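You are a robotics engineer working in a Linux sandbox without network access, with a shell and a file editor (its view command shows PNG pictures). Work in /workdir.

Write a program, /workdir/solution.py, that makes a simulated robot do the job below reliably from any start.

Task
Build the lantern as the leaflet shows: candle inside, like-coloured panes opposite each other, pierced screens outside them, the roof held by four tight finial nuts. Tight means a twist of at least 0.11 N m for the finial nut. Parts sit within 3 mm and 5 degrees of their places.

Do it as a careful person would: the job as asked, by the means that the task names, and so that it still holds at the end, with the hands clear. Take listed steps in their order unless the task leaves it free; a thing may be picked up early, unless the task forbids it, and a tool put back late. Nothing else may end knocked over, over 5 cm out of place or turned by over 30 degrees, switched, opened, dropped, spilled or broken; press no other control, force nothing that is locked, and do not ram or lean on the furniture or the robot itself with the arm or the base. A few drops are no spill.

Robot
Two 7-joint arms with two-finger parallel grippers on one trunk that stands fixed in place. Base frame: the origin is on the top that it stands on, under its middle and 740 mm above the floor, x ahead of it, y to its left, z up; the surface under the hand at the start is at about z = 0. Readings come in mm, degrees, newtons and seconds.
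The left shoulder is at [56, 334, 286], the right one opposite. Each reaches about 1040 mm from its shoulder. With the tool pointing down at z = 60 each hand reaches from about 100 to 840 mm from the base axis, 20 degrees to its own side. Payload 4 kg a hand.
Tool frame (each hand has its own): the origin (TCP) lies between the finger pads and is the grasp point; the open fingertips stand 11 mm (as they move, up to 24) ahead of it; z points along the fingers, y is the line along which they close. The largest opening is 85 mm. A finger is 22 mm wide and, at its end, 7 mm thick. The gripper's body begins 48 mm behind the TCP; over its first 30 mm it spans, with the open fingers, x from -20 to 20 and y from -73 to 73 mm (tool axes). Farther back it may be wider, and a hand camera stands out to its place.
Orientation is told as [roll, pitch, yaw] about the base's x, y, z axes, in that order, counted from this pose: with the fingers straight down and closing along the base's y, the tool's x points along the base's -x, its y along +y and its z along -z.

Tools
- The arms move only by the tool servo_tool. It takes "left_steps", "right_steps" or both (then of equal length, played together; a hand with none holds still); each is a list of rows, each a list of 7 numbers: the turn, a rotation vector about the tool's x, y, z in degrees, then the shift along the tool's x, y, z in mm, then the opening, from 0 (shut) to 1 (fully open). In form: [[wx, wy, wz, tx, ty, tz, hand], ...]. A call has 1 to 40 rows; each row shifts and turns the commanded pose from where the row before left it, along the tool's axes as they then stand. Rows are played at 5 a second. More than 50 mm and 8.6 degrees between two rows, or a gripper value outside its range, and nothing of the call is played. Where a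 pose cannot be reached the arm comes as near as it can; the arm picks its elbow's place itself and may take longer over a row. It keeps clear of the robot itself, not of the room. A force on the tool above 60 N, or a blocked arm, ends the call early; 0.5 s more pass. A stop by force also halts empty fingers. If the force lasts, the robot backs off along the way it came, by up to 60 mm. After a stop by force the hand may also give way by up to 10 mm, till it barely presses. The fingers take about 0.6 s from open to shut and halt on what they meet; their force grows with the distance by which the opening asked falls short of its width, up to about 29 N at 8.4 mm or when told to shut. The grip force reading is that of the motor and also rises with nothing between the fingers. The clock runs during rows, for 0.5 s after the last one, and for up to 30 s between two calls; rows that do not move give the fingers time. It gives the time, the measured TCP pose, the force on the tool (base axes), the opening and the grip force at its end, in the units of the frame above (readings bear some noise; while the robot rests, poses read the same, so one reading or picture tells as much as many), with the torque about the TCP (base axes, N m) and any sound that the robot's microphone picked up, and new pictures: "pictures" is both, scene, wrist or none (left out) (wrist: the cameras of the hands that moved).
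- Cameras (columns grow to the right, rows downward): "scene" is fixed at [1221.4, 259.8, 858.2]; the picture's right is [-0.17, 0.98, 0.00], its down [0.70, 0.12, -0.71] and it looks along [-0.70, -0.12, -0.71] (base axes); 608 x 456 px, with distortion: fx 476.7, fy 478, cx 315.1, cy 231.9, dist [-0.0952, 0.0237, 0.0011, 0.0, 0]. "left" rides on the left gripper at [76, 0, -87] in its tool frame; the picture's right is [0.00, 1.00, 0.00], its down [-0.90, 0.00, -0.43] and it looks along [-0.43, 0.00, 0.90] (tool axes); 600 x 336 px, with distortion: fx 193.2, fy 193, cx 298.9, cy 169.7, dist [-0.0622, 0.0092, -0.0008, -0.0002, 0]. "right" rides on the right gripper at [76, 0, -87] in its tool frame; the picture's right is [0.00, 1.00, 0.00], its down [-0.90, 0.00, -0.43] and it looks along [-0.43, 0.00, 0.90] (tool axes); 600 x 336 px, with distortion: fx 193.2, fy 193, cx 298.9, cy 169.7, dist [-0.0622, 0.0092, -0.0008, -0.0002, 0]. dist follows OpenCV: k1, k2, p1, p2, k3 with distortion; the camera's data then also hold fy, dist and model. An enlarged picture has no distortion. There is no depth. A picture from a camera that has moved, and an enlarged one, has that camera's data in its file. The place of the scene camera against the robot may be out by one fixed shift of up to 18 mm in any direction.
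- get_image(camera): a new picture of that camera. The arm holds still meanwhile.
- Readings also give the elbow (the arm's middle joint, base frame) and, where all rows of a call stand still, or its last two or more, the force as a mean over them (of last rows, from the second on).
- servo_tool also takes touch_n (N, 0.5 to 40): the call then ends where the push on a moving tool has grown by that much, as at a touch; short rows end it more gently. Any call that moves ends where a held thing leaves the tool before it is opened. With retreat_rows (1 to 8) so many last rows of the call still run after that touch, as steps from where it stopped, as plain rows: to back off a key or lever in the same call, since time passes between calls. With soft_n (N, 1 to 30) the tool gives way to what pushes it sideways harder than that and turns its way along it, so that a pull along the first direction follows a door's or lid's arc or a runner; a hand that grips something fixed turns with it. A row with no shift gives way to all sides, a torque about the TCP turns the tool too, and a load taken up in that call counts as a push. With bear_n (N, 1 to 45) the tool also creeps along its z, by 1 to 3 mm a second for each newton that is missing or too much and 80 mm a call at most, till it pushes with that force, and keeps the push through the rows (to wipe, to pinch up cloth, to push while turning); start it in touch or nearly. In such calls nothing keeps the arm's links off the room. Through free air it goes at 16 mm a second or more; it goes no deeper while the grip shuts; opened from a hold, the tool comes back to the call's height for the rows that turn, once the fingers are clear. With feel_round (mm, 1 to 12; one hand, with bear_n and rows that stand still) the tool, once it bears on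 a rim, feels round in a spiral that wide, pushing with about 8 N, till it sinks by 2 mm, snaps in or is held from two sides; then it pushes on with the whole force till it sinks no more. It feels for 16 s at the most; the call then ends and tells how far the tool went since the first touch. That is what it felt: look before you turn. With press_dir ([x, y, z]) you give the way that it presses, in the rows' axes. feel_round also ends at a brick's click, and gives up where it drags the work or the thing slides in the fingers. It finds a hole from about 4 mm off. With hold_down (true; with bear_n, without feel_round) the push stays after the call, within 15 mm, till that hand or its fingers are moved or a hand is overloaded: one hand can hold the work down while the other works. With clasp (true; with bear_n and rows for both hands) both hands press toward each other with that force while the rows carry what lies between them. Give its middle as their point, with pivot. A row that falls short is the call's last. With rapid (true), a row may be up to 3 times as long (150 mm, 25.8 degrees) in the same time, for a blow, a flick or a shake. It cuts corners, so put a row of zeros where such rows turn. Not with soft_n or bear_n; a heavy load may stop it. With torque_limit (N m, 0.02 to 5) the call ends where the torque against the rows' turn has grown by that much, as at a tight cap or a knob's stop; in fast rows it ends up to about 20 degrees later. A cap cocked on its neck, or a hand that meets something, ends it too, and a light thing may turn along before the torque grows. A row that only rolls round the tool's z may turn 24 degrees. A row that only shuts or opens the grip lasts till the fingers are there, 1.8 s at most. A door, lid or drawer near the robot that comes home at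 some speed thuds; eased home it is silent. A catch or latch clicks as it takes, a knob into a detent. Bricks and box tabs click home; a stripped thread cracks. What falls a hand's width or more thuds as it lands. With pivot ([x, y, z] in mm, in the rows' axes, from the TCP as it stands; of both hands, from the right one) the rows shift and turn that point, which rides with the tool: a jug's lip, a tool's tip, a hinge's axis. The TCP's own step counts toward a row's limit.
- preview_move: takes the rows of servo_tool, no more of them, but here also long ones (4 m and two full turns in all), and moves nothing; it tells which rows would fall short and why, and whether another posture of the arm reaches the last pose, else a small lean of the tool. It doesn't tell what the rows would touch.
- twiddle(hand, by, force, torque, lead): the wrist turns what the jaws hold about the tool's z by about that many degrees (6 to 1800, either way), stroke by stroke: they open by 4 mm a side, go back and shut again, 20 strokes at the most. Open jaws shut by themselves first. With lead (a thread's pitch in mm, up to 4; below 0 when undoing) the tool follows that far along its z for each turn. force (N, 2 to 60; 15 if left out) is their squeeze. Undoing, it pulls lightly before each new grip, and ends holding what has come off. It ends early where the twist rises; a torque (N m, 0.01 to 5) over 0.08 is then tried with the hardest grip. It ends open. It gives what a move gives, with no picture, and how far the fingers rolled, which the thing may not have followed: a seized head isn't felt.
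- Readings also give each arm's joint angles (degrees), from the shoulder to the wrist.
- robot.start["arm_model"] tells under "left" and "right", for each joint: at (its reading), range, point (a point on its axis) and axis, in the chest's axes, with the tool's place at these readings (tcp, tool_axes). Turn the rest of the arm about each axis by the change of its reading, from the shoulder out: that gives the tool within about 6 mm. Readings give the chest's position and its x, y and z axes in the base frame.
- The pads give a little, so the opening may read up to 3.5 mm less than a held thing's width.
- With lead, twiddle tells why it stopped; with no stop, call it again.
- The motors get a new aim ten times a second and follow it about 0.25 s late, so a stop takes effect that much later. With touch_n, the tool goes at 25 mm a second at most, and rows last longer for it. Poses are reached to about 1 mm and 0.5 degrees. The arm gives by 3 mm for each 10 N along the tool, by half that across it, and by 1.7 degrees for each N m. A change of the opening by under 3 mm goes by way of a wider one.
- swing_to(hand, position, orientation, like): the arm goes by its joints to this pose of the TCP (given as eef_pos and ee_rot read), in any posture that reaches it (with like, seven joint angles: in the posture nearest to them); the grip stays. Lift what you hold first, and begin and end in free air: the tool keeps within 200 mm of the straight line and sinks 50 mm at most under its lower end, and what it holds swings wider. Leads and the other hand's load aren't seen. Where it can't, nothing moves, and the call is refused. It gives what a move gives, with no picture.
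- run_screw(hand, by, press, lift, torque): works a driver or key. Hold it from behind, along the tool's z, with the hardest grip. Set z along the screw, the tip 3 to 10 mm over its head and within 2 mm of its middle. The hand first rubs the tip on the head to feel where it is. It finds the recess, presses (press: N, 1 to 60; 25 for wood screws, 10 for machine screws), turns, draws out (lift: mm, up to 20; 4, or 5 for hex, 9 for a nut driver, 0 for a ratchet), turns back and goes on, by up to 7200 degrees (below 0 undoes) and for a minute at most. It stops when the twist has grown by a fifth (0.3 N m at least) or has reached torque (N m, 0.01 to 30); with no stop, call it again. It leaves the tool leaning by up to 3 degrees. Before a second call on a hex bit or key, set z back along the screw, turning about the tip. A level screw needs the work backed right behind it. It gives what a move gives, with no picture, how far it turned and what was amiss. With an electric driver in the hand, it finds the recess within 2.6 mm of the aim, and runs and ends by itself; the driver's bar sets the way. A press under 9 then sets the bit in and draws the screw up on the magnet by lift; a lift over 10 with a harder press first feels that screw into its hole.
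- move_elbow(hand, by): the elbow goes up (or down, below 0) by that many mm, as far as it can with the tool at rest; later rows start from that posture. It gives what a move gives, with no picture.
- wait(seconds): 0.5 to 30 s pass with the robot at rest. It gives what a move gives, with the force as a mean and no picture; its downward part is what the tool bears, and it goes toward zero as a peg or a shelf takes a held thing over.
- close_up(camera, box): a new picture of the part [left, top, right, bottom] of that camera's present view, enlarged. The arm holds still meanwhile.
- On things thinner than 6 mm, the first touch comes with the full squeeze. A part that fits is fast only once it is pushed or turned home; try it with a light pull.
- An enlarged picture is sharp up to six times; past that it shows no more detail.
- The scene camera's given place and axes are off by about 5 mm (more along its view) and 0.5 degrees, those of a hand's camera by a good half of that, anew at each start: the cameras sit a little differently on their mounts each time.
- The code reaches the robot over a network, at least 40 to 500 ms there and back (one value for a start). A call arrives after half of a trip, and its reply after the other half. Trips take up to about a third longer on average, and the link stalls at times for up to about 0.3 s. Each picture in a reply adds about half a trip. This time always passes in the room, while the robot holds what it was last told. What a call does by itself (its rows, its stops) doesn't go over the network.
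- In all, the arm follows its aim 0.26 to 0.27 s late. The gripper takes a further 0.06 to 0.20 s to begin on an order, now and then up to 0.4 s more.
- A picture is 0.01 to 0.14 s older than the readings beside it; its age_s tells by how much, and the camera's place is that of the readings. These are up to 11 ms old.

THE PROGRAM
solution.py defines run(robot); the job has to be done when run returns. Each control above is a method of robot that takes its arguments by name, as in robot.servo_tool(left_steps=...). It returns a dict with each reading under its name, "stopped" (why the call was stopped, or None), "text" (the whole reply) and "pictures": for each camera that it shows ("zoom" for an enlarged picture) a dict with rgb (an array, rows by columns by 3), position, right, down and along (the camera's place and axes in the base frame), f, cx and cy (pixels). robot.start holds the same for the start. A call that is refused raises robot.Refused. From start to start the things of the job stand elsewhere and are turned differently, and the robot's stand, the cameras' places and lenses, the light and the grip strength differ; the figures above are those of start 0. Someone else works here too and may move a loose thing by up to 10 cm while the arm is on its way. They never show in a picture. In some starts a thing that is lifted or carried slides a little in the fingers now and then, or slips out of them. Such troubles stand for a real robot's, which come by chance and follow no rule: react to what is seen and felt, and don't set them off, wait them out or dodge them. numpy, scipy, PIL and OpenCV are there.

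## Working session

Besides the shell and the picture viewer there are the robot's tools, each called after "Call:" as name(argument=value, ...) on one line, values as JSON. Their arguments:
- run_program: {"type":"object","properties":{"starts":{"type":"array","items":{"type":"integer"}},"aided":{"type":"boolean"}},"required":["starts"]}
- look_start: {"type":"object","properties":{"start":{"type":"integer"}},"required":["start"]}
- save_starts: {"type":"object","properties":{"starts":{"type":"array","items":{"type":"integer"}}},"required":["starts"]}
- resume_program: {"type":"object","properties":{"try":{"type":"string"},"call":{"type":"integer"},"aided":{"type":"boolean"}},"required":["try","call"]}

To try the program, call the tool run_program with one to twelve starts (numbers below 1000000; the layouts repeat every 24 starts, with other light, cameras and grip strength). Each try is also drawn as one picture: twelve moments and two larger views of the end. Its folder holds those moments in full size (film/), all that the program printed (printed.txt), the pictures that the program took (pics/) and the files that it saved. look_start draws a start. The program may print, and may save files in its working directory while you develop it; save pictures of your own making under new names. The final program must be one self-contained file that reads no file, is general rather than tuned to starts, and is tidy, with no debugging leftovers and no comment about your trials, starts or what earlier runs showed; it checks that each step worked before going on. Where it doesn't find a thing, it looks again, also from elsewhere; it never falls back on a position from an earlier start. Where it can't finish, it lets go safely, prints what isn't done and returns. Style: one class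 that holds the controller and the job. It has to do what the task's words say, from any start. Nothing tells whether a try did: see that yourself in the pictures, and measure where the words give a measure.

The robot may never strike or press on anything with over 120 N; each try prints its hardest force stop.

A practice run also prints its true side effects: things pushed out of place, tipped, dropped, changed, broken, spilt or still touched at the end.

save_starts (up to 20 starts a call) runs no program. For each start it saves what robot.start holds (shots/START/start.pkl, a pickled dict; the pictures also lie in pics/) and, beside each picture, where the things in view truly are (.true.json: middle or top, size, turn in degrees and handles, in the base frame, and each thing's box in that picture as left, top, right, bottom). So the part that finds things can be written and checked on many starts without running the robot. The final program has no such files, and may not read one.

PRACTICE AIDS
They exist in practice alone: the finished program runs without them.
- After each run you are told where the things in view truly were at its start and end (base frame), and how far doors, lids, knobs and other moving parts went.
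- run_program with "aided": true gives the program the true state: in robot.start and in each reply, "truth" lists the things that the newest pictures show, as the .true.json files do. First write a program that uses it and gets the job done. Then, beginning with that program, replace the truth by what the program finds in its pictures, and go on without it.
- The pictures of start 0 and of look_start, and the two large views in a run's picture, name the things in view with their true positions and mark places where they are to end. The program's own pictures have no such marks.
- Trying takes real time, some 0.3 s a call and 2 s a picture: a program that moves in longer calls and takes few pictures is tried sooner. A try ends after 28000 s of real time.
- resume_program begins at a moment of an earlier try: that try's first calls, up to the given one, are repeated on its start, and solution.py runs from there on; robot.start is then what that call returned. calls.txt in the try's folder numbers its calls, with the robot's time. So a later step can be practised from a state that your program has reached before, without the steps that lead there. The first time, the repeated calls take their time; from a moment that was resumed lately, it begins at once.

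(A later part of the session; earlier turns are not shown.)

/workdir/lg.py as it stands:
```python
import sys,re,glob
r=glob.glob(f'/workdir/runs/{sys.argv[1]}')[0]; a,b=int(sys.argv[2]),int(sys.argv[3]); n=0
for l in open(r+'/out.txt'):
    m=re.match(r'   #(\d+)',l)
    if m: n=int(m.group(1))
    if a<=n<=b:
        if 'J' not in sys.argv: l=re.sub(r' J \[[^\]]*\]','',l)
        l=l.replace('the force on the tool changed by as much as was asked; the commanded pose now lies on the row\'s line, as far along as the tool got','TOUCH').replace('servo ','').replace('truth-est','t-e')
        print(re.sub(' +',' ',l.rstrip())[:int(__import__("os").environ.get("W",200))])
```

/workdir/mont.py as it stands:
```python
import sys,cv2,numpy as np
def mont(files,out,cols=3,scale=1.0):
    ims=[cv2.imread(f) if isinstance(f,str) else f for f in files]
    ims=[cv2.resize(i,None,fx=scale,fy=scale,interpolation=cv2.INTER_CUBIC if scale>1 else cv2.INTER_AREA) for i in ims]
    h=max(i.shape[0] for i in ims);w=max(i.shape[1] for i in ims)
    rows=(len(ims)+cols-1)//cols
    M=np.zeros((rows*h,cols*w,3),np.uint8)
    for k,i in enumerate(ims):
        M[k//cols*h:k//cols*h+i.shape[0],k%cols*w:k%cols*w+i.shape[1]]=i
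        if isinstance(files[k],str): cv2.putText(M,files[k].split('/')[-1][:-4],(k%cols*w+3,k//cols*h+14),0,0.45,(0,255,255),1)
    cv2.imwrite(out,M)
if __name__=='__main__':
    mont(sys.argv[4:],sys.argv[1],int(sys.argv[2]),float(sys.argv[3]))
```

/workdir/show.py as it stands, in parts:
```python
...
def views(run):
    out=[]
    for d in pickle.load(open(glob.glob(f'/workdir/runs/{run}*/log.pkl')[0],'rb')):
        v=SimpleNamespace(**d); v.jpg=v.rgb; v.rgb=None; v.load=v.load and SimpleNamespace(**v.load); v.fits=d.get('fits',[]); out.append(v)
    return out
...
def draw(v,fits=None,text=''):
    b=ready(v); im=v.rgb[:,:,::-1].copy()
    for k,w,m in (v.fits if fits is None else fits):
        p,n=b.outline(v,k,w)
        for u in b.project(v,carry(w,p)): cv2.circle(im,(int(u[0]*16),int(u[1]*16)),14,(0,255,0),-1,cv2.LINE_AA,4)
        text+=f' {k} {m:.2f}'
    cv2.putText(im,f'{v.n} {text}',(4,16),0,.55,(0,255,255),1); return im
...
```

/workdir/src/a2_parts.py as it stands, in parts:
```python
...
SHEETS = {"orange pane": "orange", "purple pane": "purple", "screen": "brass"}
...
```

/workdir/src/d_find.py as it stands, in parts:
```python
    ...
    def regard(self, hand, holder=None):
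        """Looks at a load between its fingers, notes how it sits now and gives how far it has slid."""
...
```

```bash
cd /workdir && for s in 8 12 14; do echo == $s; grep -n -E "OFFSET|GAP|lower|TORQUE|KEYS|twidd|TROUBLE" runs/020_start$s/out.txt | sed 's/ J \[[^]]*\]//' | tr -s ' ' | cut -c1-420 | tail -45; done
```

```text
== 8
88: lower 2.5
200: lower 0.9
233:OFFSET (2.5, 0) [447.5 170.5 154.5]
236: lower 4.4
238:GAP -1.8155931074839486 {'stopped': 'stopped in row 3 (left hand): it sank and bears again, or is held from two sides; the commanded pose is now the measured one', 't': 310.3, 'the left tool went since the first touch': [0.4, -1.4, -6.2], 'stopped in row 3 (left hand)': 'it sank and bears again, or is held from two sides; the commanded pose is now the measured one'}
251:OFFSET (0, 0) [440.7 166. 154.5]
254: lower 4.6
256:GAP 4.531543962660976 {'stopped': None, 't': 336.9, 'the left tool went since the first touch': [-0.4, -1.4, 0.0]}
269:OFFSET (0, -3) [441.7 168.1 154.5]
272: lower 4.7
274:GAP 4.303901777024123 {'stopped': None, 't': 363.6, 'the left tool went since the first touch': [-1.2, 0.3, 0.1]}
287:OFFSET (-2, 2) [439.5 162.8 154.5]
290: lower 4.8
292:GAP -1.1845189781564613 {'stopped': 'stopped in row 3 (left hand): it sank and bears again, or is held from two sides; the commanded pose is now the measured one', 't': 385.9, 'the left tool went since the first touch': [-4.5, -5.3, -5.9], 'stopped in row 3 (left hand)': 'it sank and bears again, or is held from two sides; the commanded pose is now the measured one'}
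305:OFFSET (0, 0) [439.2 165.8 154.5]
308: lower 4.7
310:GAP -1.4431728121457468 {'stopped': 'stopped in row 3 (left hand): it sank and bears again, or is held from two sides; the commanded pose is now the measured one', 't': 407.1, 'the left tool went since the first touch': [-7.3, -3.5, -5.7], 'stopped in row 3 (left hand)': 'it sank and bears again, or is held from two sides; the commanded pose is now the measured one'}
314: #191 473s twidd l [433.5, 161.3, 185.5] [0.5, -0.4, -62.5] o 32.3 F [0.6, -0.1, -1.3] fingers rolled: 920.0 | strokes: 6
315: #192 543s twidd l [433.1, 163.9, 188.2] [0.4, -0.6, -63.1] o 32.3 F [0.2, -0.7, 0.3] fingers rolled: 900.0 | strokes: 6
316: #193 587s twidd l [432.8, 164.6, 202.8] [-0.4, 0.8, 116.7] o 0.3 F [-0.3, -0.1, 0.3] fingers rolled: 360.0 | strokes: 3 | stopped: the grip shut on nothing
317:KEYS the grip shut on nothing 360.0
318:TORQUE 0.15
319: #194 602s twidd l [433.6, 163.8, 204.4] [-0.4, -1.0, -6.8] o 12.8 F [-0.1, -0.1, 2.5] fingers rolled: 120.0 | strokes: 3
321:TORQUE 0.18
322: #195 605s twidd l [432.7, 164.3, 203.8] [-0.4, -1.0, -6.8] o 0.1 F [0.4, 0.6, 0.2] fingers rolled: 0.0 | strokes: 0 | stopped: the jaws are shut, and hold nothing
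324:TORQUE 0.22
325: #196 607s twidd l [432.7, 164.3, 203.8] [-0.4, -1.0, -6.8] o 0.1 F [0.0, -0.2, 0.6] fingers rolled: 0.0 | strokes: 0 | stopped: the jaws are shut, and hold nothing
327:TORQUE 0.27
328: #197 609s twidd l [432.7, 164.3, 203.8] [-0.4, -1.0, -6.8] o 0.1 F [-0.4, -0.3, 0.2] fingers rolled: 0.0 | strokes: 0 | stopped: the jaws are shut, and hold nothing
330:TORQUE 0.33
331: #198 612s twidd l [432.7, 164.3, 203.8] [-0.4, -1.0, -6.8] o 0.1 F [-0.4, 0.3, 0.7] fingers rolled: 0.0 | strokes: 0 | stopped: the jaws are shut, and hold nothing
333:TORQUE 0.4
334: #199 614s twidd l [432.7, 164.3, 203.8] [-0.4, -1.0, -6.8] o 0.1 F [-0.4, 0.2, -0.2] fingers rolled: 0.0 | strokes: 0 | stopped: the jaws are shut, and hold nothing
336:TORQUE 0.5
337: #200 616s twidd l [432.7, 164.3, 203.8] [-0.4, -1.0, -6.8] o 0.1 F [0.1, -0.3, 0.3] fingers rolled: 0.0 | strokes: 0 | stopped: the jaws are shut, and hold nothing
339:TORQUE 0.65
340: #201 618s twidd l [432.7, 164.3, 203.8] [-0.4, -1.0, -6.8] o 0.1 F [0.6, 0.2, -0.4] fingers rolled: 0.0 | strokes: 0 | stopped: the jaws are shut, and hold nothing
== 12
75: lower 1.2
187: lower 1.0
220:OFFSET (2.5, 0) [332.7 247.2 154.5]
223: lower 5.7
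225:GAP -0.40896741312488416 {'stopped': 'stopped in row 3 (left hand): it sank and bears again, or is held from two sides; the commanded pose is now the measured one', 't': 277.7, 'the left tool went since the first touch': [0.2, -0.8, -6.1], 'stopped in row 3 (left hand)': 'it sank and bears again, or is held from two sides; the commanded pose is now the measured one'}
386:OFFSET (2.5, 0) [472.5 136.9 154.5]
389: lower 29.5
391:GAP 27.413436007136255 {'stopped': None, 't': 529.0, 'the left tool went since the first touch': [5.3, 5.8, -1.8], 'stops so far': '1, the hardest at 60 N'}
404:OFFSET (0, 0) [469.3 139.3 154.5]
407: lower 27.9
409:GAP 25.2702712476287 {'stopped': None, 't': 552.6, 'the left tool went since the first touch': [1.4, 3.5, -2.6], 'stops so far': '1, the hardest at 60 N'}
422:OFFSET (0, -3) [466.8 145.2 154.5]
426: lower 26.3
428:GAP 25.204959323711904 {'stopped': None, 't': 577.2, 'the left tool went since the first touch': [4.1, 0.0, -1.3], 'stops so far': '1, the hardest at 60 N'}
441:OFFSET (-2, 2) [468.1 143.7 154.5]
444: lower 25.3
446:GAP 20.448316328898642 {'stopped': None, 't': 601.2, 'the left tool went since the first touch': [12.5, -2.7, -5.0], 'stops so far': '1, the hardest at 60 N'}
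459:OFFSET (0, 0) [467.6 146.8 154.5]
463: lower 26.5
465:GAP 21.87478123115602 {'stopped': None, 't': 626.0, 'the left tool went since the first touch': [2.9, -0.4, -4.3], 'stops so far': '1, the hardest at 60 N'}
469: #361 694s twidd l [466.7, 152.3, 176.0] [0.5, 0.1, -57.4] o 31.9 F [0.3, 0.0, 0.2] heard: thud | stops so far: 1, the hardest at 60 N | fingers rolled: 910.0 | strokes: 6
470: #362 764s twidd l [467.0, 152.7, 175.2] [0.1, -0.8, -57.2] o 32.7 F [-0.2, -0.2, -0.5] stops so far: 1, the hardest at 60 N | fingers rolled: 900.0 | strokes: 6
471: #363 802s twidd l [467.2, 152.5, 174.3] [-0.6, 0.0, 61.4] o 32.2 F [0.3, -0.6, 0.0] stops so far: 1, the hardest at 60 N | fingers rolled: 295.0 | strokes: 4 | stopped: the twist at the wrist rose to the torque asked for
472:KEYS the twist at the wrist rose to the torque asked for 295.0
473:TORQUE 0.15
474: #364 813s twidd l [467.3, 152.5, 174.3] [-0.3, 0.0, 58.8] o 32.2 F [0.2, 0.8, -1.0] stops so far: 1, the hardest at 60 N | fingers rolled: 1.0 | strokes: 2 | stopped: the twist at the wrist rose to the torque asked for
476:TORQUE 0.18
477: #365 824s twidd l [467.6, 152.9, 174.3] [-0.2, 0.0, 56.8] o 32.2 F [-0.4, -0.3, -0.4] stops so far: 1, the hardest at 60 N | fingers rolled: 1.0 | strokes: 2 | stopped: the twist at the wrist rose to the torque asked for
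479:TORQUE 0.22
480: #366 836s twidd l [467.7, 152.8, 174.2] [-0.1, 0.0, 48.8] o 32.2 F [-0.6, 0.7, 0.6] stops so far: 1, the hardest at 60 N | fingers rolled: 1.0 | strokes: 2 | stopped: the twist at the wrist rose to the torque asked for
482:TORQUE 0.27
483: #367 861s twidd l [466.8, 152.2, 174.2] [-0.1, -0.1, 48.9] o 32.2 F [-0.1, 0.4, 0.0] stops so far: 1, the hardest at 60 N | fingers rolled: 110.0 | strokes: 4 | stopped: the twist at the wrist rose to the torque asked for
485:TORQUE 0.33
486: #368 885s twidd l [466.7, 152.5, 174.5] [-0.1, -0.2, 48.6] o 32.2 F [-0.1, 0.3, 0.3] stops so far: 1, the hardest at 60 N | fingers rolled: 120.0 | strokes: 4
488:TORQUE 0.4
489: #369 910s twidd l [467.2, 152.9, 175.1] [-0.1, -0.3, 48.5] o 32.2 F [-1.2, 0.8, 0.2] stops so far: 1, the hardest at 60 N | fingers rolled: 110.0 | strokes: 4 | stopped: it turns too hard, or the strokes slip, at about 0.32 N m
491:TORQUE 0.5
492: #370 933s twidd l [467.5, 153.0, 175.4] [-0.1, -0.4, 48.9] o 32.2 F [-0.3, -0.4, -0.4] stops so far: 1, the hardest at 60 N | fingers rolled: 110.0 | strokes: 4 | stopped: it turns too hard, or the strokes slip, at about 0.30 N m
494:TORQUE 0.65
495: #371 950s twidd l [467.2, 153.4, 176.0] [0.0, -0.4, 49.2] o 32.2 F [0.4, 0.2, 0.3] stops so far: 1, the hardest at 60 N | fingers rolled: 120.0 | strokes: 3
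== 14
76: lower 1.6
188: lower 0.7
221:OFFSET (2.5, 0) [366.4 207.4 154.5]
224: lower 5.7
226:GAP -0.5175827751672273 {'stopped': 'stopped in row 3 (left hand): it sank and bears again, or is held from two sides; the commanded pose is now the measured one', 't': 313.8, 'the left tool went since the first touch': [-0.8, -2.1, -6.1], 'stopped in row 3 (left hand)': 'it sank and bears again, or is held from two sides; the commanded pose is now the measured one'}
239:OFFSET (0, 0) [365. 207.2 154.5]
242: lower -0.4
244:GAP -1.9325634281894963 {'stopped': None, 't': 341.1, 'the left tool went since the first touch': [6.0, 7.2, -1.5]}
257:OFFSET (0, -3) [362.3 212.3 154.5]
260: lower 5.9
262:GAP -4.6258160101040176 {'stopped': 'stopped in row 3 (left hand): it sank and bears again, or is held from two sides; the commanded pose is now the measured one', 't': 361.6, 'the left tool went since the first touch': [0.6, 0.2, -10.3], 'stopped in row 3 (left hand)': 'it sank and bears again, or is held from two sides; the commanded pose is now the measured one'}
275:OFFSET (-2, 2) [355.9 213.1 154.5]
278: lower 6.6
280:GAP -4.40769245460757 {'stopped': 'stopped in row 3 (left hand): it sank and bears again, or is held from two sides; the commanded pose is now the measured one', 't': 379.2, 'the left tool went since the first touch': [5.7, 0.4, -10.9], 'stopped in row 3 (left hand)': 'it sank and bears again, or is held from two sides; the commanded pose is now the measured one'}
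293:OFFSET (0, 0) [357.7 215.8 154.5]
296: lower 6.5
298:GAP -4.617666908203603 {'stopped': 'stopped in row 3 (left hand): it sank and bears again, or is held from two sides; the commanded pose is now the measured one', 't': 398.8, 'the left tool went since the first touch': [3.1, -2.7, -10.9], 'stopped in row 3 (left hand)': 'it sank and bears again, or is held from two sides; the commanded pose is now the measured one'}
302: #182 465s twidd l [356.5, 219.1, 185.6] [-0.6, -0.7, -77.7] o 32.4 F [0.7, 0.0, 0.3] fingers rolled: 890.0 | strokes: 6
303: #183 536s twidd l [357.6, 220.4, 186.5] [-1.0, -0.5, -78.0] o 32.4 F [0.2, 0.2, -0.2] fingers rolled: 900.0 | strokes: 6
304: #184 607s twidd l [356.4, 227.0, 187.4] [-1.2, -0.2, -78.3] o 32.4 F [0.4, 0.6, 0.7] fingers rolled: 900.0 | strokes: 6
305: #185 664s twidd l [356.8, 230.6, 189.9] [0.8, 0.1, 101.5] o 0.0 F [-0.4, 0.4, 0.1] heard: thud | fingers rolled: 540.0 | strokes: 4 | stopped: the grip shut on nothing
306:KEYS the grip shut on nothing 540.0
307:TORQUE 0.15
308: #186 666s twidd l [356.8, 230.6, 189.9] [0.8, 0.1, 101.5] o 0.0 F [-0.2, 0.2, -0.2] fingers rolled: 0.0 | strokes: 0 | stopped: the jaws are shut, and hold nothing
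310:TORQUE 0.18
311: #187 669s twidd l [356.8, 230.6, 189.9] [0.8, 0.1, 101.5] o 0.0 F [-0.2, -0.1, 0.2] fingers rolled: 0.0 | strokes: 0 | stopped: the jaws are shut, and hold nothing
313:TORQUE 0.22
314: #188 671s twidd l [356.8, 230.6, 189.9] [0.8, 0.1, 101.5] o 0.0 F [0.2, 0.2, -0.5] fingers rolled: 0.0 | strokes: 0 | stopped: the jaws are shut, and hold nothing
316:TORQUE 0.27
317: #189 673s twidd l [356.8, 230.6, 189.9] [0.8, 0.1, 101.5] o 0.0 F [1.1, 0.3, 0.2] fingers rolled: 0.0 | strokes: 0 | stopped: the jaws are shut, and hold nothing
319:TORQUE 0.33
320: #190 676s twidd l [356.8, 230.6, 189.9] [0.8, 0.1, 101.5] o 0.0 F [-0.3, -0.2, -0.1] fingers rolled: 0.0 | strokes: 0 | stopped: the jaws are shut, and hold nothing
322:TORQUE 0.4
323: #191 678s twidd l [356.8, 230.6, 189.9] [0.8, 0.1, 101.5] o 0.0 F [0.2, -0.9, -0.2] fingers rolled: 0.0 | strokes: 0 | stopped: the jaws are shut, and hold nothing
325:TORQUE 0.5
326: #192 680s twidd l [356.8, 230.6, 189.9] [0.8, 0.1, 101.5] o 0.0 F [-0.1, 0.0, -0.2] fingers rolled: 0.0 | strokes: 0 | stopped: the jaws are shut, and hold nothing
328:TORQUE 0.65
329: #193 682s twidd l [356.8, 230.6, 189.9] [0.8, 0.1, 101.5] o 0.0 F [-0.6, 0.4, 0.4] fingers rolled: 0.0 | strokes: 0 | stopped: the jaws are shut, and hold nothing
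```

```bash
cd /workdir && W=230 python3 lg.py 020_start8 128 192; ls runs/020_start8 runs/020_start8/film | head -40
```

```text
 #128 261s l [542.5, 300.6, 86.0] [-0.2, -0.2, 135.9] o 26.1 F [-0.1, 0.2, 0.1]
 #129 263s l [542.7, 300.8, 106.0] [-0.1, -0.1, 135.9] o 26.1 F [-0.9, -1.0, -1.8]
 HELD roof t-e [-0.6 0.4 0.1] yaw 0.2 tilt 0 0.1
 match #130 roof 0.88 [542.2 301.3 28.4] y135.8 t0.1
 regard roof slid 0.8
 AFTER roof t-e [0.1 0.4 0.4] yaw 0.2 tilt 0 0.1
 #131 266s l [420.9, 123.0, 266.9] [0.0, -0.2, 137.7] o 26.1 F [-0.5, 0.3, -1.8]
 HELD roof t-e [0.1 0.6 0.3] yaw 0.4 tilt 0 0.0
 match #132 frame 0.66 [452.8 92.2 0. ] y47.5 t0.0
 confirm frame True [-0.3 0.3 0. ]
 frame t-e [ 0.2 -0.2 0. ] yaw -0.5 tilt 0 0.0
 HELD roof t-e [0.1 0.6 0.3] yaw 0.4 tilt 0 0.0
 match #133 roof 0.85 [420.3 123.1 189.7] y137.7 t0.0
 regard roof slid 0.6
 AFTER roof t-e [-0.2 0.6 0.7] yaw 0.3 tilt 0 0.0
 #134 270s l [452.5, 91.8, 252.5] [0.0, -0.2, 137.7] o 26.1 F [-0.3, 0.0, -2.0]
 #135 275s l [453.7, 91.2, 224.1] [0.0, -0.2, 137.7] o 26.1 F [0.7, 0.5, -1.1] stopped in row 23 (left hand): TOUCH
 lower 0.9
 #136 277s l [453.7, 91.1, 224.0] [0.0, -0.2, 137.7] o 49.8 F [0.0, 0.1, -0.5]
 #137 279s l [453.8, 90.4, 284.1] [0.0, -0.2, 137.7] o 49.8 F [-0.3, -0.3, 0.1]
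 #138 281s l [385.6, -30.4, 297.2] [0.1, -0.1, 132.4] o 85.5 F [0.6, 0.1, 0.0]
 #140 283s l [495.5, 125.1, 299.9] [0.1, -0.1, 154.8] o 85.5 F [-0.3, -0.5, 0.9]
 match #139 nut 0.91 [533.3 -25.5 0. ] y0.0 t0.0
 match #141 nut 0.91 [533.3 -25.5 0. ] y0.0 t0.0
 inspect left nut True [533.3 -25.5 0. ] y0.0 t0.0
 nut t-e [0.7 0.5 0. ] yaw -3.0 tilt 0 0.0
 choose nut ('take tw53 lean0 hold', '[ 0. 0. 24.] y180.0 t180.0', False) 0.1s
 #142 289s l [533.6, -23.1, 83.5] [-0.2, 0.0, -179.7] o 34.9 F [-0.7, 0.9, 0.4]
 match #143 nut 0.82 [533.5 -25.3 0. ] y180.0 t0.0
 confirm nut True [0. 0.1 0. ]
 nut t-e [0.7 0.5 0. ] yaw -3.0 tilt 0 0.0
 #144 290s l [533.8, -23.7, 75.8] [-0.2, 0.0, -179.7] o 34.9 F [-0.7, 0.0, 0.5]
 #145 293s l [534.2, -25.5, 23.4] [-0.2, 0.0, -179.7] o 34.9 F [-0.2, -0.3, 0.3]
 #146 295s l [534.5, -25.9, 24.2] [-0.1, 0.1, 179.8] o 21.0 F [0.3, -1.0, 2.4]
 #147 296s l [534.1, -24.8, 43.1] [-0.2, 0.0, 179.8] o 21.0 F [-0.1, 0.8, -0.5]
 HELD nut t-e [ 1.1 0.2 -0.1] yaw -2.0 tilt 0 0.2
 match #148 nut 0.70 [532.9 -24.7 19.3] y-180.0 t0.2
 regard nut slid 0.4
 AFTER nut t-e [1.1 0.2 0.3] yaw -2.0 tilt 0 0.2
 #149 301s l [449.1, 168.4, 224.3] [0.2, 0.1, 137.3] o 21.0 F [0.2, -0.1, -0.9]
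 HELD nut t-e [ 0.7 -0.4 0.5] yaw -1.5 tilt 0 0.2
 match #150 lantern 0.62 [449.9 88.1 0. ] y47.6 t0.0
 confirm lantern True [-2.9 -4.1 0. ]
 HELD nut t-e [ 0.7 -0.4 0.5] yaw -1.5 tilt 0 0.2
 match #151 stud 0.82 [449.3 168.8 149. ] y137.6 t0.0
 confirm stud True [2.8 4.4 0. ]
 HELD nut t-e [ 0.7 -0.4 0.5] yaw -1.5 tilt 0 0.2
 match #152 nut 0.57 [448.2 169.1 199.1] y137.5 t0.2
 regard nut slid 1.4
 AFTER nut t-e [ 0.7 -0.4 -0.9] yaw -1.5 tilt 0 0.2
OFFSET (2.5, 0) [447.5 170.5 154.5]
 #153 304s l [449.5, 170.3, 203.6] [0.2, 0.1, 137.4] o 21.0 F [0.8, -0.2, 0.5]
 #154 307s l [449.0, 170.0, 184.1] [0.2, 0.1, 137.4] o 21.0 F [0.7, 0.0, 0.7] stopped in row 16 (left hand): TOUCH
 lower 4.4
 #155 310s l [449.8, 168.5, 177.9] [0.1, 0.2, 137.3] o 21.0 F [0.4, -0.1, 0.6] the left tool went since the first touch: [0.4, -1.4, -6.2] | stopped in row 3 (left hand): it sank and bears again, or is held from two sides; the com
GAP -1.8155931074839486 {'stopped': 'stopped in row 3 (left hand): it sank and bears again, or is held from two sides; the commanded pose is now the measured one', 't': 310.3, 'the left tool went since the first touch': [0.4, -1.4
 #156 312s l [449.9, 169.7, 198.4] [0.2, 0.2, 137.4] o 21.0 F [-0.1, -0.7, -0.4]
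 #157 313s l [447.9, 162.8, 224.9] [0.2, 0.1, 137.4] o 21.0 F [0.0, -0.1, -1.6]
 HELD nut t-e [ 1.1 -0.2 -1.3] yaw -1.6 tilt 1 0.2
 match #158 lantern 0.60 [444.5 89.7 0. ] y47.9 t0.0
 confirm lantern True [-5.4 1.6 0. ]
 HELD nut t-e [ 1.1 -0.2 -1.3] yaw -1.6 tilt 1 0.2
 match #159 stud 0.00 [443.7 169. 149. ] y137.9 t0.0
 confirm stud False [0. 0. 0.]
 HELD nut t-e [ 1.1 -0.2 -1.3] yaw -1.6 tilt 1 0.2
 match #160 nut 0.66 [447. 163.5 199.9] y137.6 t0.2
 regard nut slid 0.2
 AFTER nut t-e [ 1.1 -0.2 -1.1] yaw -1.6 tilt 1 0.2
OFFSET (0, 0) [440.7 166. 154.5]
 #161 316s l [440.9, 164.4, 203.6] [0.2, 0.1, 137.4] o 21.0 F [0.4, 0.6, -0.2]
 #162 320s l [441.6, 164.3, 184.1] [-0.5, 0.1, 137.8] o 21.0 F [-1.4, 0.8, 0.7] stopped in row 15 (left hand): TOUCH
 lower 4.6
 #163 337s l [441.6, 162.8, 184.0] [-0.6, 0.3, 137.8] o 21.0 F [1.3, 0.7, 6.9] the left tool went since the first touch: [-0.4, -1.4, 0.0]
GAP 4.531543962660976 {'stopped': None, 't': 336.9, 'the left tool went since the first touch': [-0.4, -1.4, 0.0]}
 #164 338s l [439.4, 163.6, 200.6] [-0.3, -0.1, 137.9] o 21.0 F [1.0, -0.1, -0.1]
 #165 340s l [440.3, 164.9, 222.9] [0.1, 0.3, 137.8] o 21.0 F [0.5, -0.3, -0.5]
 HELD nut t-e [ 0.9 0.1 -1.1] yaw -2.0 tilt 1 0.2
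 match #166 lantern 0.64 [443.4 89.6 0. ] y47.8 t0.0
 confirm lantern True [-1.1 -0.1 0. ]
 HELD nut t-e [ 0.9 0.1 -1.1] yaw -2.0 tilt 1 0.2
 match #167 stud 0.00 [436.7 162.9 149. ] y137.8 t0.0
 confirm stud False [0. 0. 0.]
 HELD nut t-e [ 0.9 0.1 -1.1] yaw -2.0 tilt 1 0.2
 match #168 nut 0.57 [439.5 165.6 197.7] y138.0 t0.2
 regard nut slid 0.2
 AFTER nut t-e [ 0.9 0.1 -1.3] yaw -2.0 tilt 1 0.2
OFFSET (0, -3) [441.7 168.1 154.5]
 #169 342s l [442.2, 167.6, 203.0] [0.1, 0.3, 137.4] o 21.0 F [-0.2, -0.1, -0.4]
 #170 346s l [442.6, 167.0, 184.4] [0.1, 0.3, 137.3] o 21.0 F [-0.4, -1.0, 0.5] stopped in row 15 (left hand): TOUCH
 lower 4.7
 #171 364s l [441.5, 167.2, 184.0] [0.1, 0.6, 137.3] o 21.0 F [-0.6, -2.5, 7.8] the left tool went since the first touch: [-1.2, 0.3, 0.1]
GAP 4.303901777024123 {'stopped': None, 't': 363.6, 'the left tool went since the first touch': [-1.2, 0.3, 0.1]}
 #172 365s l [441.3, 168.6, 199.8] [0.1, 0.4, 137.4] o 21.0 F [-0.1, -0.8, -0.6]
 #173 367s l [439.8, 164.3, 224.0] [0.1, -0.3, 137.9] o 21.0 F [-0.8, 0.8, -1.5]
 HELD nut t-e [ 0.9 0.7 -1.2] yaw -2.1 tilt 1 0.4
 match #174 lantern 0.59 [443.2 89.4 0. ] y47.9 t0.0
 confirm lantern True [-0.3 -0.3 0. ]
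 HELD nut t-e [ 0.2 0. -1.2] yaw -2.1 tilt 1 0.4
 match #175 stud 0.00 [436.3 162.6 149. ] y137.9 t0.0
 confirm stud False [0. 0. 0.]
 HELD nut t-e [ 0.2 0. -1.2] yaw -2.1 tilt 1 0.4
 match #176 nut 0.66 [438.8 165.2 199. ] y138.1 t0.4
 regard nut slid 0.2
 AFTER nut t-e [ 0.2 0. -1. ] yaw -2.1 tilt 1 0.4
OFFSET (-2, 2) [439.5 162.8 154.5]
 #177 369s l [440.0, 162.0, 202.7] [-0.2, 0.0, 137.8] o 21.0 F [0.2, -0.4, 0.4]
 #178 373s l [440.2, 163.5, 184.3] [-0.3, 0.1, 137.9] o 21.0 F [-0.3, -0.4, 0.9] stopped in row 15 (left hand): TOUCH
 lower 4.8
 #179 386s l [435.4, 158.3, 178.3] [-0.8, 0.1, 137.7] o 21.0 F [-0.2, 0.4, 0.3] the left tool went since the first touch: [-4.5, -5.3, -5.9] | stopped in row 3 (left hand): it sank and bears again, or is held from two sides; the c
GAP -1.1845189781564613 {'stopped': 'stopped in row 3 (left hand): it sank and bears again, or is held from two sides; the commanded pose is now the measured one', 't': 385.9, 'the left tool went since the first touch': [-4.5, -5.
 #180 387s l [435.2, 158.3, 198.6] [-0.8, 0.1, 137.8] o 21.0 F [-0.5, -0.6, -0.1]
 #181 389s l [441.1, 165.0, 224.8] [-0.1, 0.1, 137.7] o 21.0 F [-0.4, 0.9, 0.1]
 HELD nut t-e [ 1.1 0.1 -0.2] yaw -1.9 tilt 1 0.1
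 match #182 lantern 0.62 [442.8 89.6 0. ] y47.7 t0.0
 confirm lantern True [-0.4 0.2 0. ]
 HELD nut t-e [ 1.1 0.1 -0.2] yaw -1.9 tilt 1 0.1
 match #183 stud 0.00 [436.2 162.8 149. ] y137.7 t0.0
 confirm stud False [0. 0. 0.]
 HELD nut t-e [ 1.1 0.1 -0.2] yaw -1.9 tilt 1 0.1
 match #184 nut 0.57 [440.2 165.8 199.7] y137.9 t0.1
 regard nut slid 0.2
 AFTER nut t-e [ 1.1 0.1 -0.3] yaw -1.9 tilt 1 0.1
OFFSET (0, 0) [439.2 165.8 154.5]
 #185 391s l [438.6, 165.2, 203.1] [-0.1, 0.1, 137.8] o 21.0 F [0.3, -0.1, -0.6]
 #186 395s l [440.1, 164.4, 184.3] [-0.1, 0.0, 137.3] o 21.0 F [-0.3, 0.0, -0.1] stopped in row 15 (left hand): TOUCH
 lower 4.7
 #187 407s l [432.6, 161.0, 178.2] [-0.5, 0.2, 137.3] o 21.0 F [-0.7, -0.2, 0.9] the left tool went since the first touch: [-7.3, -3.5, -5.7] | stopped in row 3 (left hand): it sank and bears again, or is held from two sides; the 
GAP -1.4431728121457468 {'stopped': 'stopped in row 3 (left hand): it sank and bears again, or is held from two sides; the commanded pose is now the measured one', 't': 407.1, 'the left tool went since the first touch': [-7.3, -3.
 #188 409s l [432.2, 160.7, 177.7] [-0.3, 0.2, 137.3] o 30.3 F [-1.7, -1.1, -2.2]
 #189 410s l [432.3, 160.7, 177.8] [-0.3, 0.2, 137.3] o 30.3 F [-2.1, -1.7, -1.6]
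 #190 411s l [432.3, 160.8, 183.4] [-0.4, 0.3, 137.3] o 29.6 F [-0.8, -0.6, 1.3]
 #191 473s twidd l [433.5, 161.3, 185.5] [0.5, -0.4, -62.5] o 32.3 F [0.6, -0.1, -1.3] fingers rolled: 920.0 | strokes: 6
 #192 543s twidd l [433.1, 163.9, 188.2] [0.4, -0.6, -63.1] o 32.3 F [0.2, -0.7, 0.3] fingers rolled: 900.0 | strokes: 6
runs/020_start8:
calls.txt
film
film.png
log.pkl
out.txt
pics
printed.txt
solution.py

runs/020_start8/film:
00_0s.png
01_25s.png
02_49s.png
03_81s.png
04_114s.png
05_139s.png
06_179s.png
07_214s.png
08_270s.png
09_364s.png
10_473s.png
11_620s.png
```

```bash
cd /workdir && W=260 python3 lg.py 020_start12 128 175
```

```text
 #128 248s l [305.2, 25.4, 297.3] [-0.1, -0.4, 128.4] o 84.8 F [0.5, -0.4, 0.1]
 #130 251s l [419.1, 173.3, 298.3] [-0.1, -0.2, 155.7] o 84.8 F [0.0, -0.1, 0.6]
 match #129 nut 0.89 [453.1 23.1 0. ] y0.0 t0.0
 match #131 nut 0.82 [453.1 23.1 0. ] y0.0 t0.0
 inspect left nut True [453.1 23.1 0. ] y0.0 t0.0
 nut t-e [ 0.9 -1.1 0. ] yaw -7.0 tilt 0 0.0
 choose nut ('take tw-43 lean0 hold', '[ 0. 0. 24.] y180.0 t180.0', False) 0.1s
 #132 257s l [454.1, 24.6, 81.7] [0.2, 0.1, 74.8] o 35.1 F [-0.3, 0.0, 0.3]
 match #133 nut 0.86 [453.3 22.7 0. ] y75.0 t0.0
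 confirm nut True [ 0.1 -0.1 0. ]
 nut t-e [ 0.8 -1. 0. ] yaw -7.0 tilt 0 0.0
 #134 258s l [453.7, 24.6, 73.7] [0.3, 0.1, 74.8] o 35.1 F [-0.4, -0.1, 0.9]
 #135 262s l [452.3, 24.2, 23.9] [-0.2, 0.1, 74.9] o 35.1 F [0.0, -0.5, 0.5]
 #136 263s l [452.2, 23.9, 24.1] [-0.2, 0.1, 74.8] o 21.4 F [-0.2, -0.3, 1.0]
 #137 265s l [453.0, 23.7, 44.2] [-0.2, 0.1, 74.8] o 21.4 F [0.0, 0.4, -0.6]
 HELD nut t-e [ 1.1 -0.4 0.1] yaw 7.0 tilt 0 0.2
 match #138 nut 0.45 [452.9 23.1 20.4] y75.0 t0.2
 regard nut slid 0.3
 AFTER nut t-e [ 1.1 -0.4 0.4] yaw 7.0 tilt 0 0.2
 #139 269s l [333.7, 245.7, 224.8] [-0.2, -0.1, 114.6] o 21.4 F [-0.2, -0.1, -0.1]
 HELD nut t-e [ 1.1 0.5 -0. ] yaw 7.2 tilt 0 0.3
 match #140 lantern 0.89 [307.8 173.3 0. ] y24.8 t0.0
 confirm lantern True [0.5 0.1 0. ]
 HELD nut t-e [ 1.1 0.5 -0. ] yaw 7.2 tilt 0 0.3
 match #141 stud 0.84 [333.8 245. 149. ] y114.8 t0.0
 confirm stud True [-0.4 0. 0. ]
 HELD nut t-e [ 1.1 0.5 -0. ] yaw 7.2 tilt 0 0.3
 match #142 nut 0.73 [334. 245.3 200.8] y114.8 t0.3
 regard nut slid 0.2
 AFTER nut t-e [ 1.1 0.5 -0.2] yaw 7.2 tilt 0 0.3
OFFSET (2.5, 0) [332.7 247.2 154.5]
 #143 271s l [332.2, 248.4, 203.7] [-0.1, -0.1, 114.6] o 21.4 F [-0.1, -0.4, 0.1]
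 #144 275s l [333.2, 247.6, 184.2] [-0.2, -0.1, 114.6] o 21.4 F [0.5, -0.3, 1.1] stopped in row 15 (left hand): TOUCH
 lower 5.7
 #145 278s l [333.5, 246.6, 178.1] [0.0, 0.2, 114.7] o 21.4 F [-0.2, 0.5, -0.7] the left tool went since the first touch: [0.2, -0.8, -6.1] | stopped in row 3 (left hand): it sank and bears again, or is held from two sides; the commanded pose is now the measur
GAP -0.40896741312488416 {'stopped': 'stopped in row 3 (left hand): it sank and bears again, or is held from two sides; the commanded pose is now the measured one', 't': 277.7, 'the left tool went since the first touch': [0.2, -0.8, -6.1], 'stopped in row 3 (l
 #146 279s l [332.2, 246.3, 194.7] [-0.3, 0.0, 114.6] o 21.4 F [-0.8, -1.3, -12.3]
 #147 281s l [333.0, 246.6, 226.8] [-0.2, -0.1, 114.6] o 21.4 F [-0.6, -0.1, -12.7]
 HELD nut t-e [2.2 0.2 2.8] yaw -1.8 tilt 24 0.3
 match #148 lantern 0.10 [306. 173. 0.] y23.6 t0.0
 confirm lantern False [0. 0. 0.]
 #149 284s l [439.3, 403.2, 376.7] [0.2, 0.0, -179.9] o 21.4 F [0.0, 0.7, -14.7]
 #150 288s r [319.2, 83.1, 329.6] [0.0, 0.0, -122.4] o 84.7 F [0.3, -0.7, -0.2]
 #152 290s r [226.1, 129.5, 330.1] [0.2, 0.0, -110.0] o 84.7 F [0.3, -0.5, 0.4]
 match #151 lantern 0.04 [320.9 186.1 0. ] y22.8 t0.0
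 match #153 lantern 0.02 [320.9 186.1 0. ] y22.8 t0.0
 inspect right lantern False [307.8 173.3 0. ] y24.8 t0.0
STEP sweep ['right'] # 153 cpu 28
 #154 292s r [336.2, 94.7, 379.3] [0.1, 0.2, -123.1] o 84.7 F [0.2, 0.7, 0.0]
 #156 295s r [266.5, 162.3, 380.3] [0.2, 0.1, -112.8] o 84.7 F [-0.1, -0.5, 0.0]
 #158 297s r [199.6, 96.3, 380.2] [0.1, 0.3, -108.2] o 84.7 F [-0.1, 0.7, 0.0]
 #160 298s r [268.5, 30.3, 380.8] [0.2, 0.3, -120.2] o 84.7 F [-0.6, 0.0, -0.1]
STEP sweep ['right'] # 161 cpu 29
 #162 302s r [360.8, -371.5, 381.8] [-0.4, 0.0, 171.8] o 84.7 F [-0.4, -0.5, -1.0]
 #164 304s r [520.3, -394.3, 379.8] [-0.2, 0.3, 172.0] o 84.7 F [0.1, -1.1, 0.5]
 #166 307s r [663.4, -413.6, 375.4] [0.0, 3.5, 172.0] o 84.7 F [-0.3, 0.5, 0.6]
 #168 309s r [638.6, -139.5, 376.6] [-0.1, 3.9, -161.8] o 84.7 F [0.0, -0.9, 0.0]
 #170 312s r [498.3, 94.8, 378.3] [0.2, 3.6, -135.9] o 84.7 F [-0.3, 0.1, 0.2]
 #172 315s r [391.9, -7.3, 381.3] [-0.1, 0.1, -136.0] o 84.7 F [-0.4, 0.7, 0.2]
 #174 317s r [499.8, -186.4, 380.7] [-0.1, 0.2, -162.0] o 84.7 F [0.5, 0.0, 0.5]
```

```bash
cd /workdir && python3 show.py 020_start8 3 1 150 151 152 158 159 160 182 183 184; cat runs/020_start8/printed.txt | tail -5; ls runs/020_start8/pics | tail -3
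```

```text
The lantern is built. 203 calls
218_zoom.png
242_zoom.json
242_zoom.png
```

View /workdir/pics/m.png

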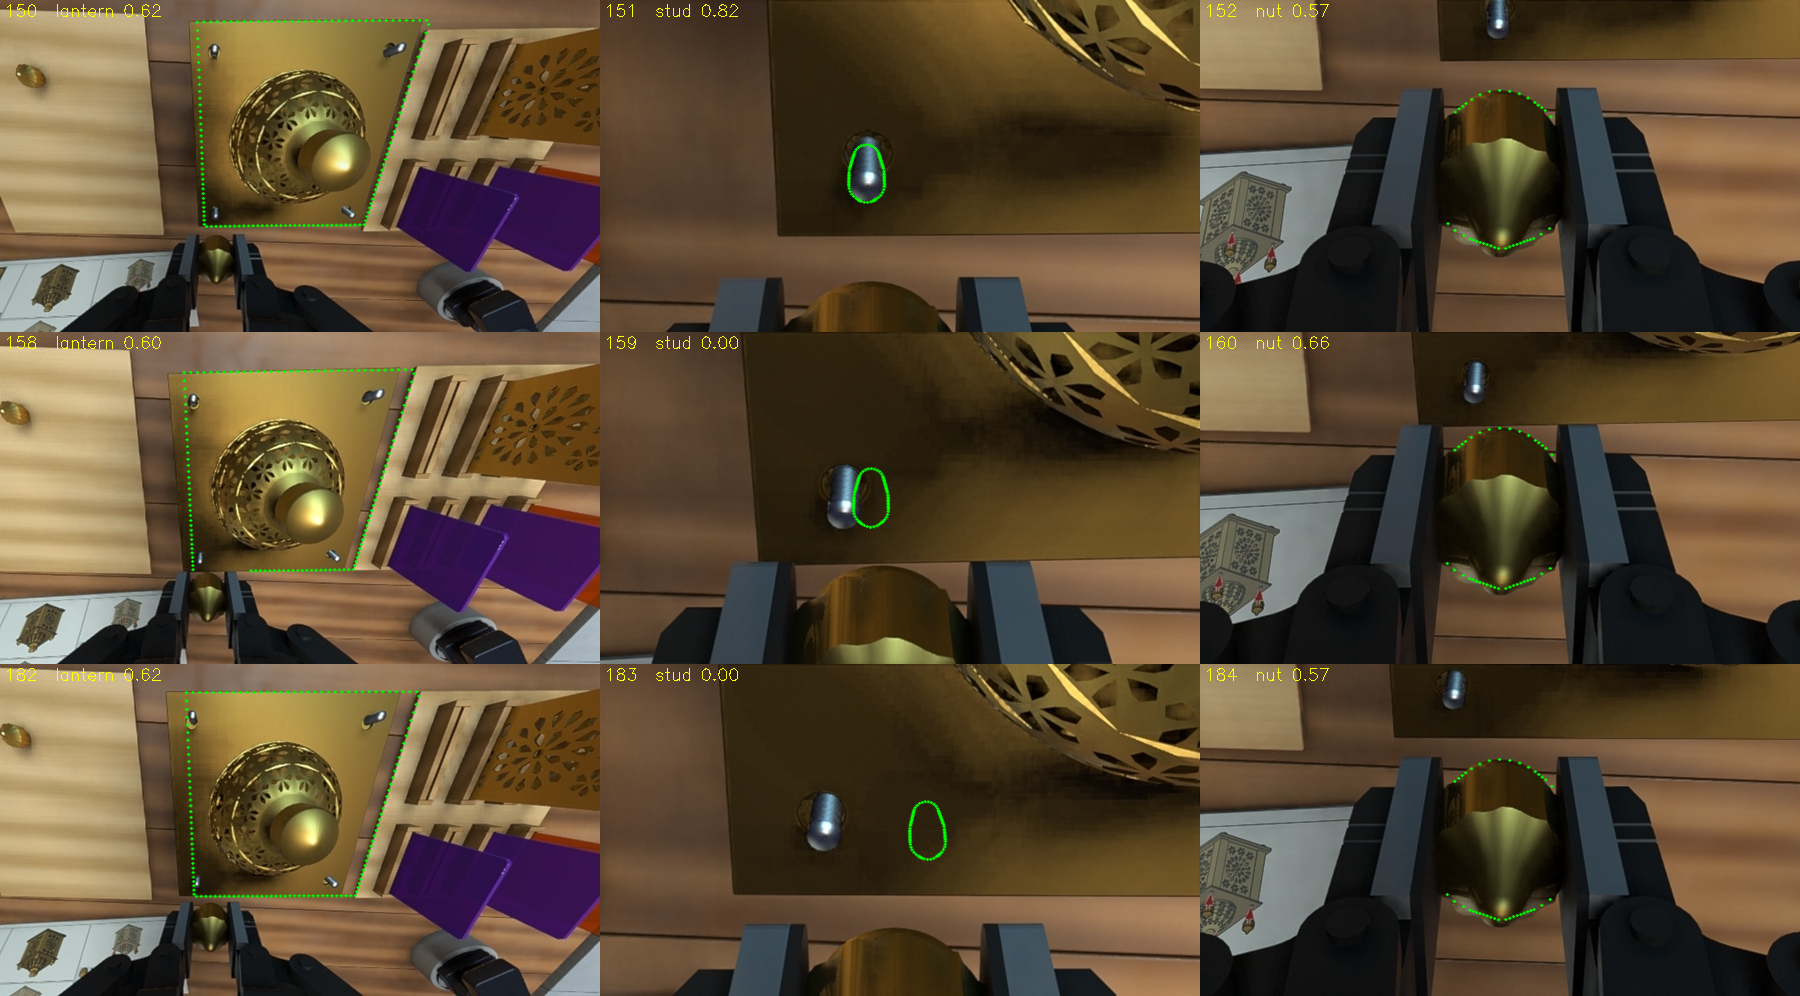

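```bash
cd /workdir && grep -n -E "regard|AFTER|TROUBLE|STEP" runs/020_start4/out.txt | tr -s ' ' | cut -c1-150 | head -60; python3 - <<'E'
import sys; sys.argv=['x']
from show import *
W=[]
for r in ('020_start4','020_start8','020_start12','020_start14'):
    V=[v for v in views(r) if hasattr(v,'regard') and v.regard[0] in SHEETS]
    W+=V[:4]
mont([draw(v) for v in W[:16]],'/workdir/pics/m.png',4,.8)
E
```

```text
1:STEP survey [] # 0 cpu 1
4:STEP sweep ['left'] # 2 cpu 2
44:STEP set_candle [] # 45 cpu 14
51:STEP pass_candle [] # 49 cpu 16
63: regard candle slid 0.7
64: AFTER candle truth-est [-0.4 0.2 0.7] yaw -5.5 tilt 90 87.7
68: regard candle slid 9.9
69: AFTER candle truth-est [-9.8 -0.3 -3. ] yaw 0.9 tilt 47 50.8
83: regard candle slid 8.0
84: AFTER candle truth-est [-0.4 -0.2 2. ] yaw 2.7 tilt 4 4.2
96:STEP set_sheet ['orange pane', 0] # 76 cpu 19
112: regard orange pane slid 0.4
113: AFTER orange pane truth-est [ 0.6 -0.1 0.7] yaw 0.0 tilt 0 0.1
121: regard orange pane slid 0.1
122: AFTER orange pane truth-est [1.1 0.3 0.6] yaw 0.2 tilt 0 0.2
132:STEP set_sheet ['screen', 0] # 97 cpu 21
148: regard screen slid 9.2
149: AFTER screen truth-est [ 0.8 0.2 -9.5] yaw 0.3 tilt 1 0.3
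158:STEP set_sheet ['screen', 0] # 112 cpu 22
174: regard screen slid 9.0
175: AFTER screen truth-est [ 0. -0.1 -9.7] yaw 0.3 tilt 1 0.3
183:STEP set_sheet ['screen', 0] # 126 cpu 24
199: regard screen slid 8.8
200: AFTER screen truth-est [-0.2 0.4 -8.6] yaw -0.5 tilt 1 0.2
208:STEP set_sheet ['screen', 0] # 140 cpu 25
224: regard screen slid 9.3
225: AFTER screen truth-est [ 0. 0. -8.8] yaw -0.3 tilt 1 0.3
```

View /workdir/pics/m.png

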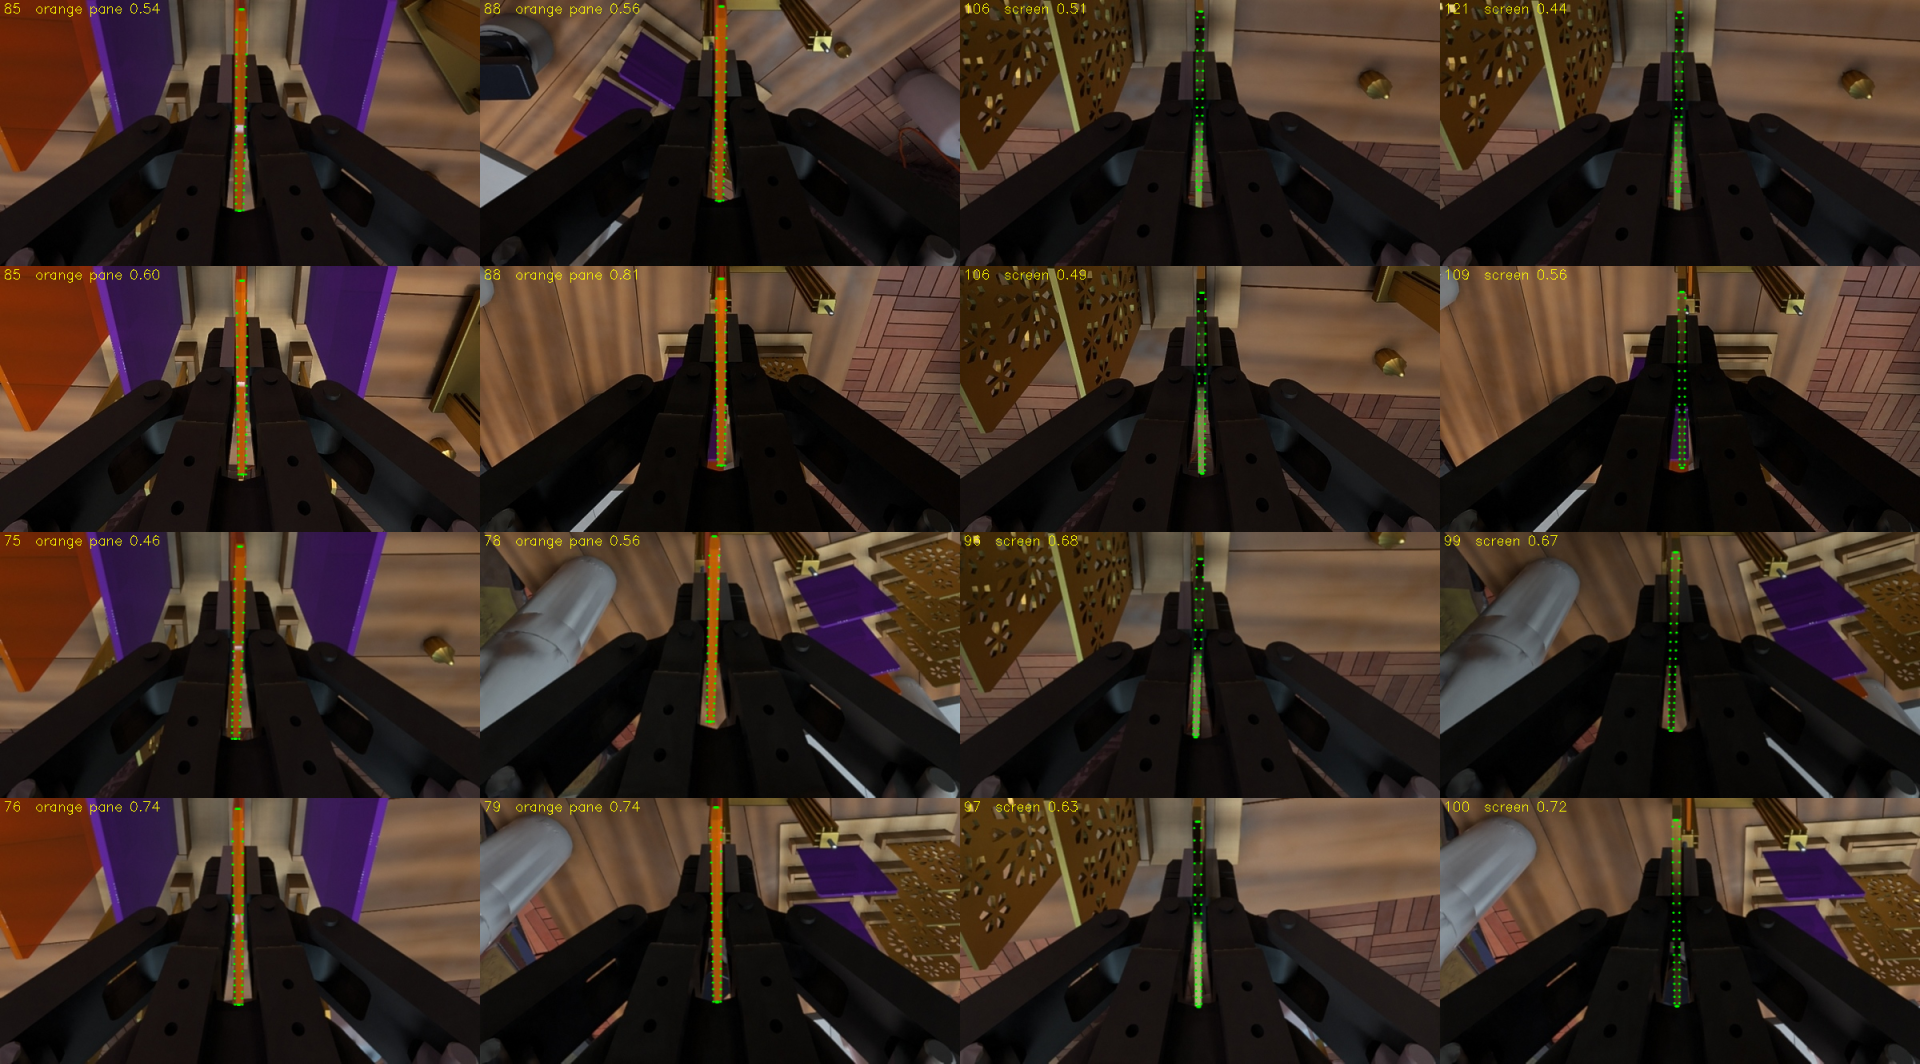

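```bash
cd /workdir && for s in 4 8 12 14; do grep -n -E "regard candle|AFTER candle|HELD candle" runs/020_start$s/out.txt | tr -s ' ' | cut -c1-150; echo; done; python3 - <<'E'
import sys; sys.argv=['x']
from show import *
W=[]
for r in ('020_start4','020_start8','020_start12','020_start14'):
    V=[v for v in views(r) if hasattr(v,'regard') and v.regard[0]=='candle']
    W+=V[:3]
mont([draw(v) for v in W[:16]],'/workdir/pics/m.png',3,.9)
E
```

```text
61: HELD candle truth-est [-0.2 0.2 -0.4] yaw -0.9 tilt 90 90.0
63: regard candle slid 0.7
64: AFTER candle truth-est [-0.4 0.2 0.7] yaw -5.5 tilt 90 87.7
68: regard candle slid 9.9
69: AFTER candle truth-est [-9.8 -0.3 -3. ] yaw 0.9 tilt 47 50.8
77: HELD candle truth-est [-2.1 -0.2 9.9] yaw 1.2 tilt 4 0.1
81: HELD candle truth-est [-2.1 -0.2 9.9] yaw 1.2 tilt 4 0.1
83: regard candle slid 8.0
84: AFTER candle truth-est [-0.4 -0.2 2. ] yaw 2.7 tilt 4 4.2

61: HELD candle truth-est [-0.3 -0.2 0.7] yaw 0.5 tilt 90 90.0
63: regard candle slid 0.9
64: AFTER candle truth-est [ 0. -0.2 1.8] yaw 1.7 tilt 90 87.9
68: regard candle slid 1.3
69: AFTER candle truth-est [-1.4 -0.1 -0.3] yaw -3.2 tilt 47 47.3
77: HELD candle truth-est [-0.3 0.3 0.9] yaw 0.4 tilt 0 0.1
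81: HELD candle truth-est [-0.3 0.3 0.9] yaw 0.4 tilt 0 0.1
83: regard candle slid 0.4
84: AFTER candle truth-est [-0.4 0.3 1. ] yaw 2.2 tilt 0 0.4

59: HELD candle truth-est [-0.1 0.4 -0.1] yaw 3.0 tilt 0 0.2
61: regard candle slid 1.2
62: AFTER candle truth-est [-0.2 0.4 1.1] yaw -6.8 tilt 0 0.2
64: HELD candle truth-est [0.7 0.3 1.3] yaw -6.7 tilt 0 0.2
68: HELD candle truth-est [0.7 0.3 1.3] yaw -6.7 tilt 0 0.2
70: regard candle slid 0.2
71: AFTER candle truth-est [0.8 0.3 1.2] yaw 5.6 tilt 0 0.0

60: HELD candle truth-est [0.2 0.3 0.3] yaw 2.0 tilt 0 0.1
62: regard candle slid 1.4
63: AFTER candle truth-est [-0. 0.3 1.7] yaw 2.4 tilt 0 0.1
65: HELD candle truth-est [-0.6 -0. 1.4] yaw 1.6 tilt 0 0.0
69: HELD candle truth-est [-0.6 -0. 1.4] yaw 1.6 tilt 0 0.0
71: regard candle slid 0.6
72: AFTER candle truth-est [-0.9 -0. 1.6] yaw 1.3 tilt 0 0.2
```

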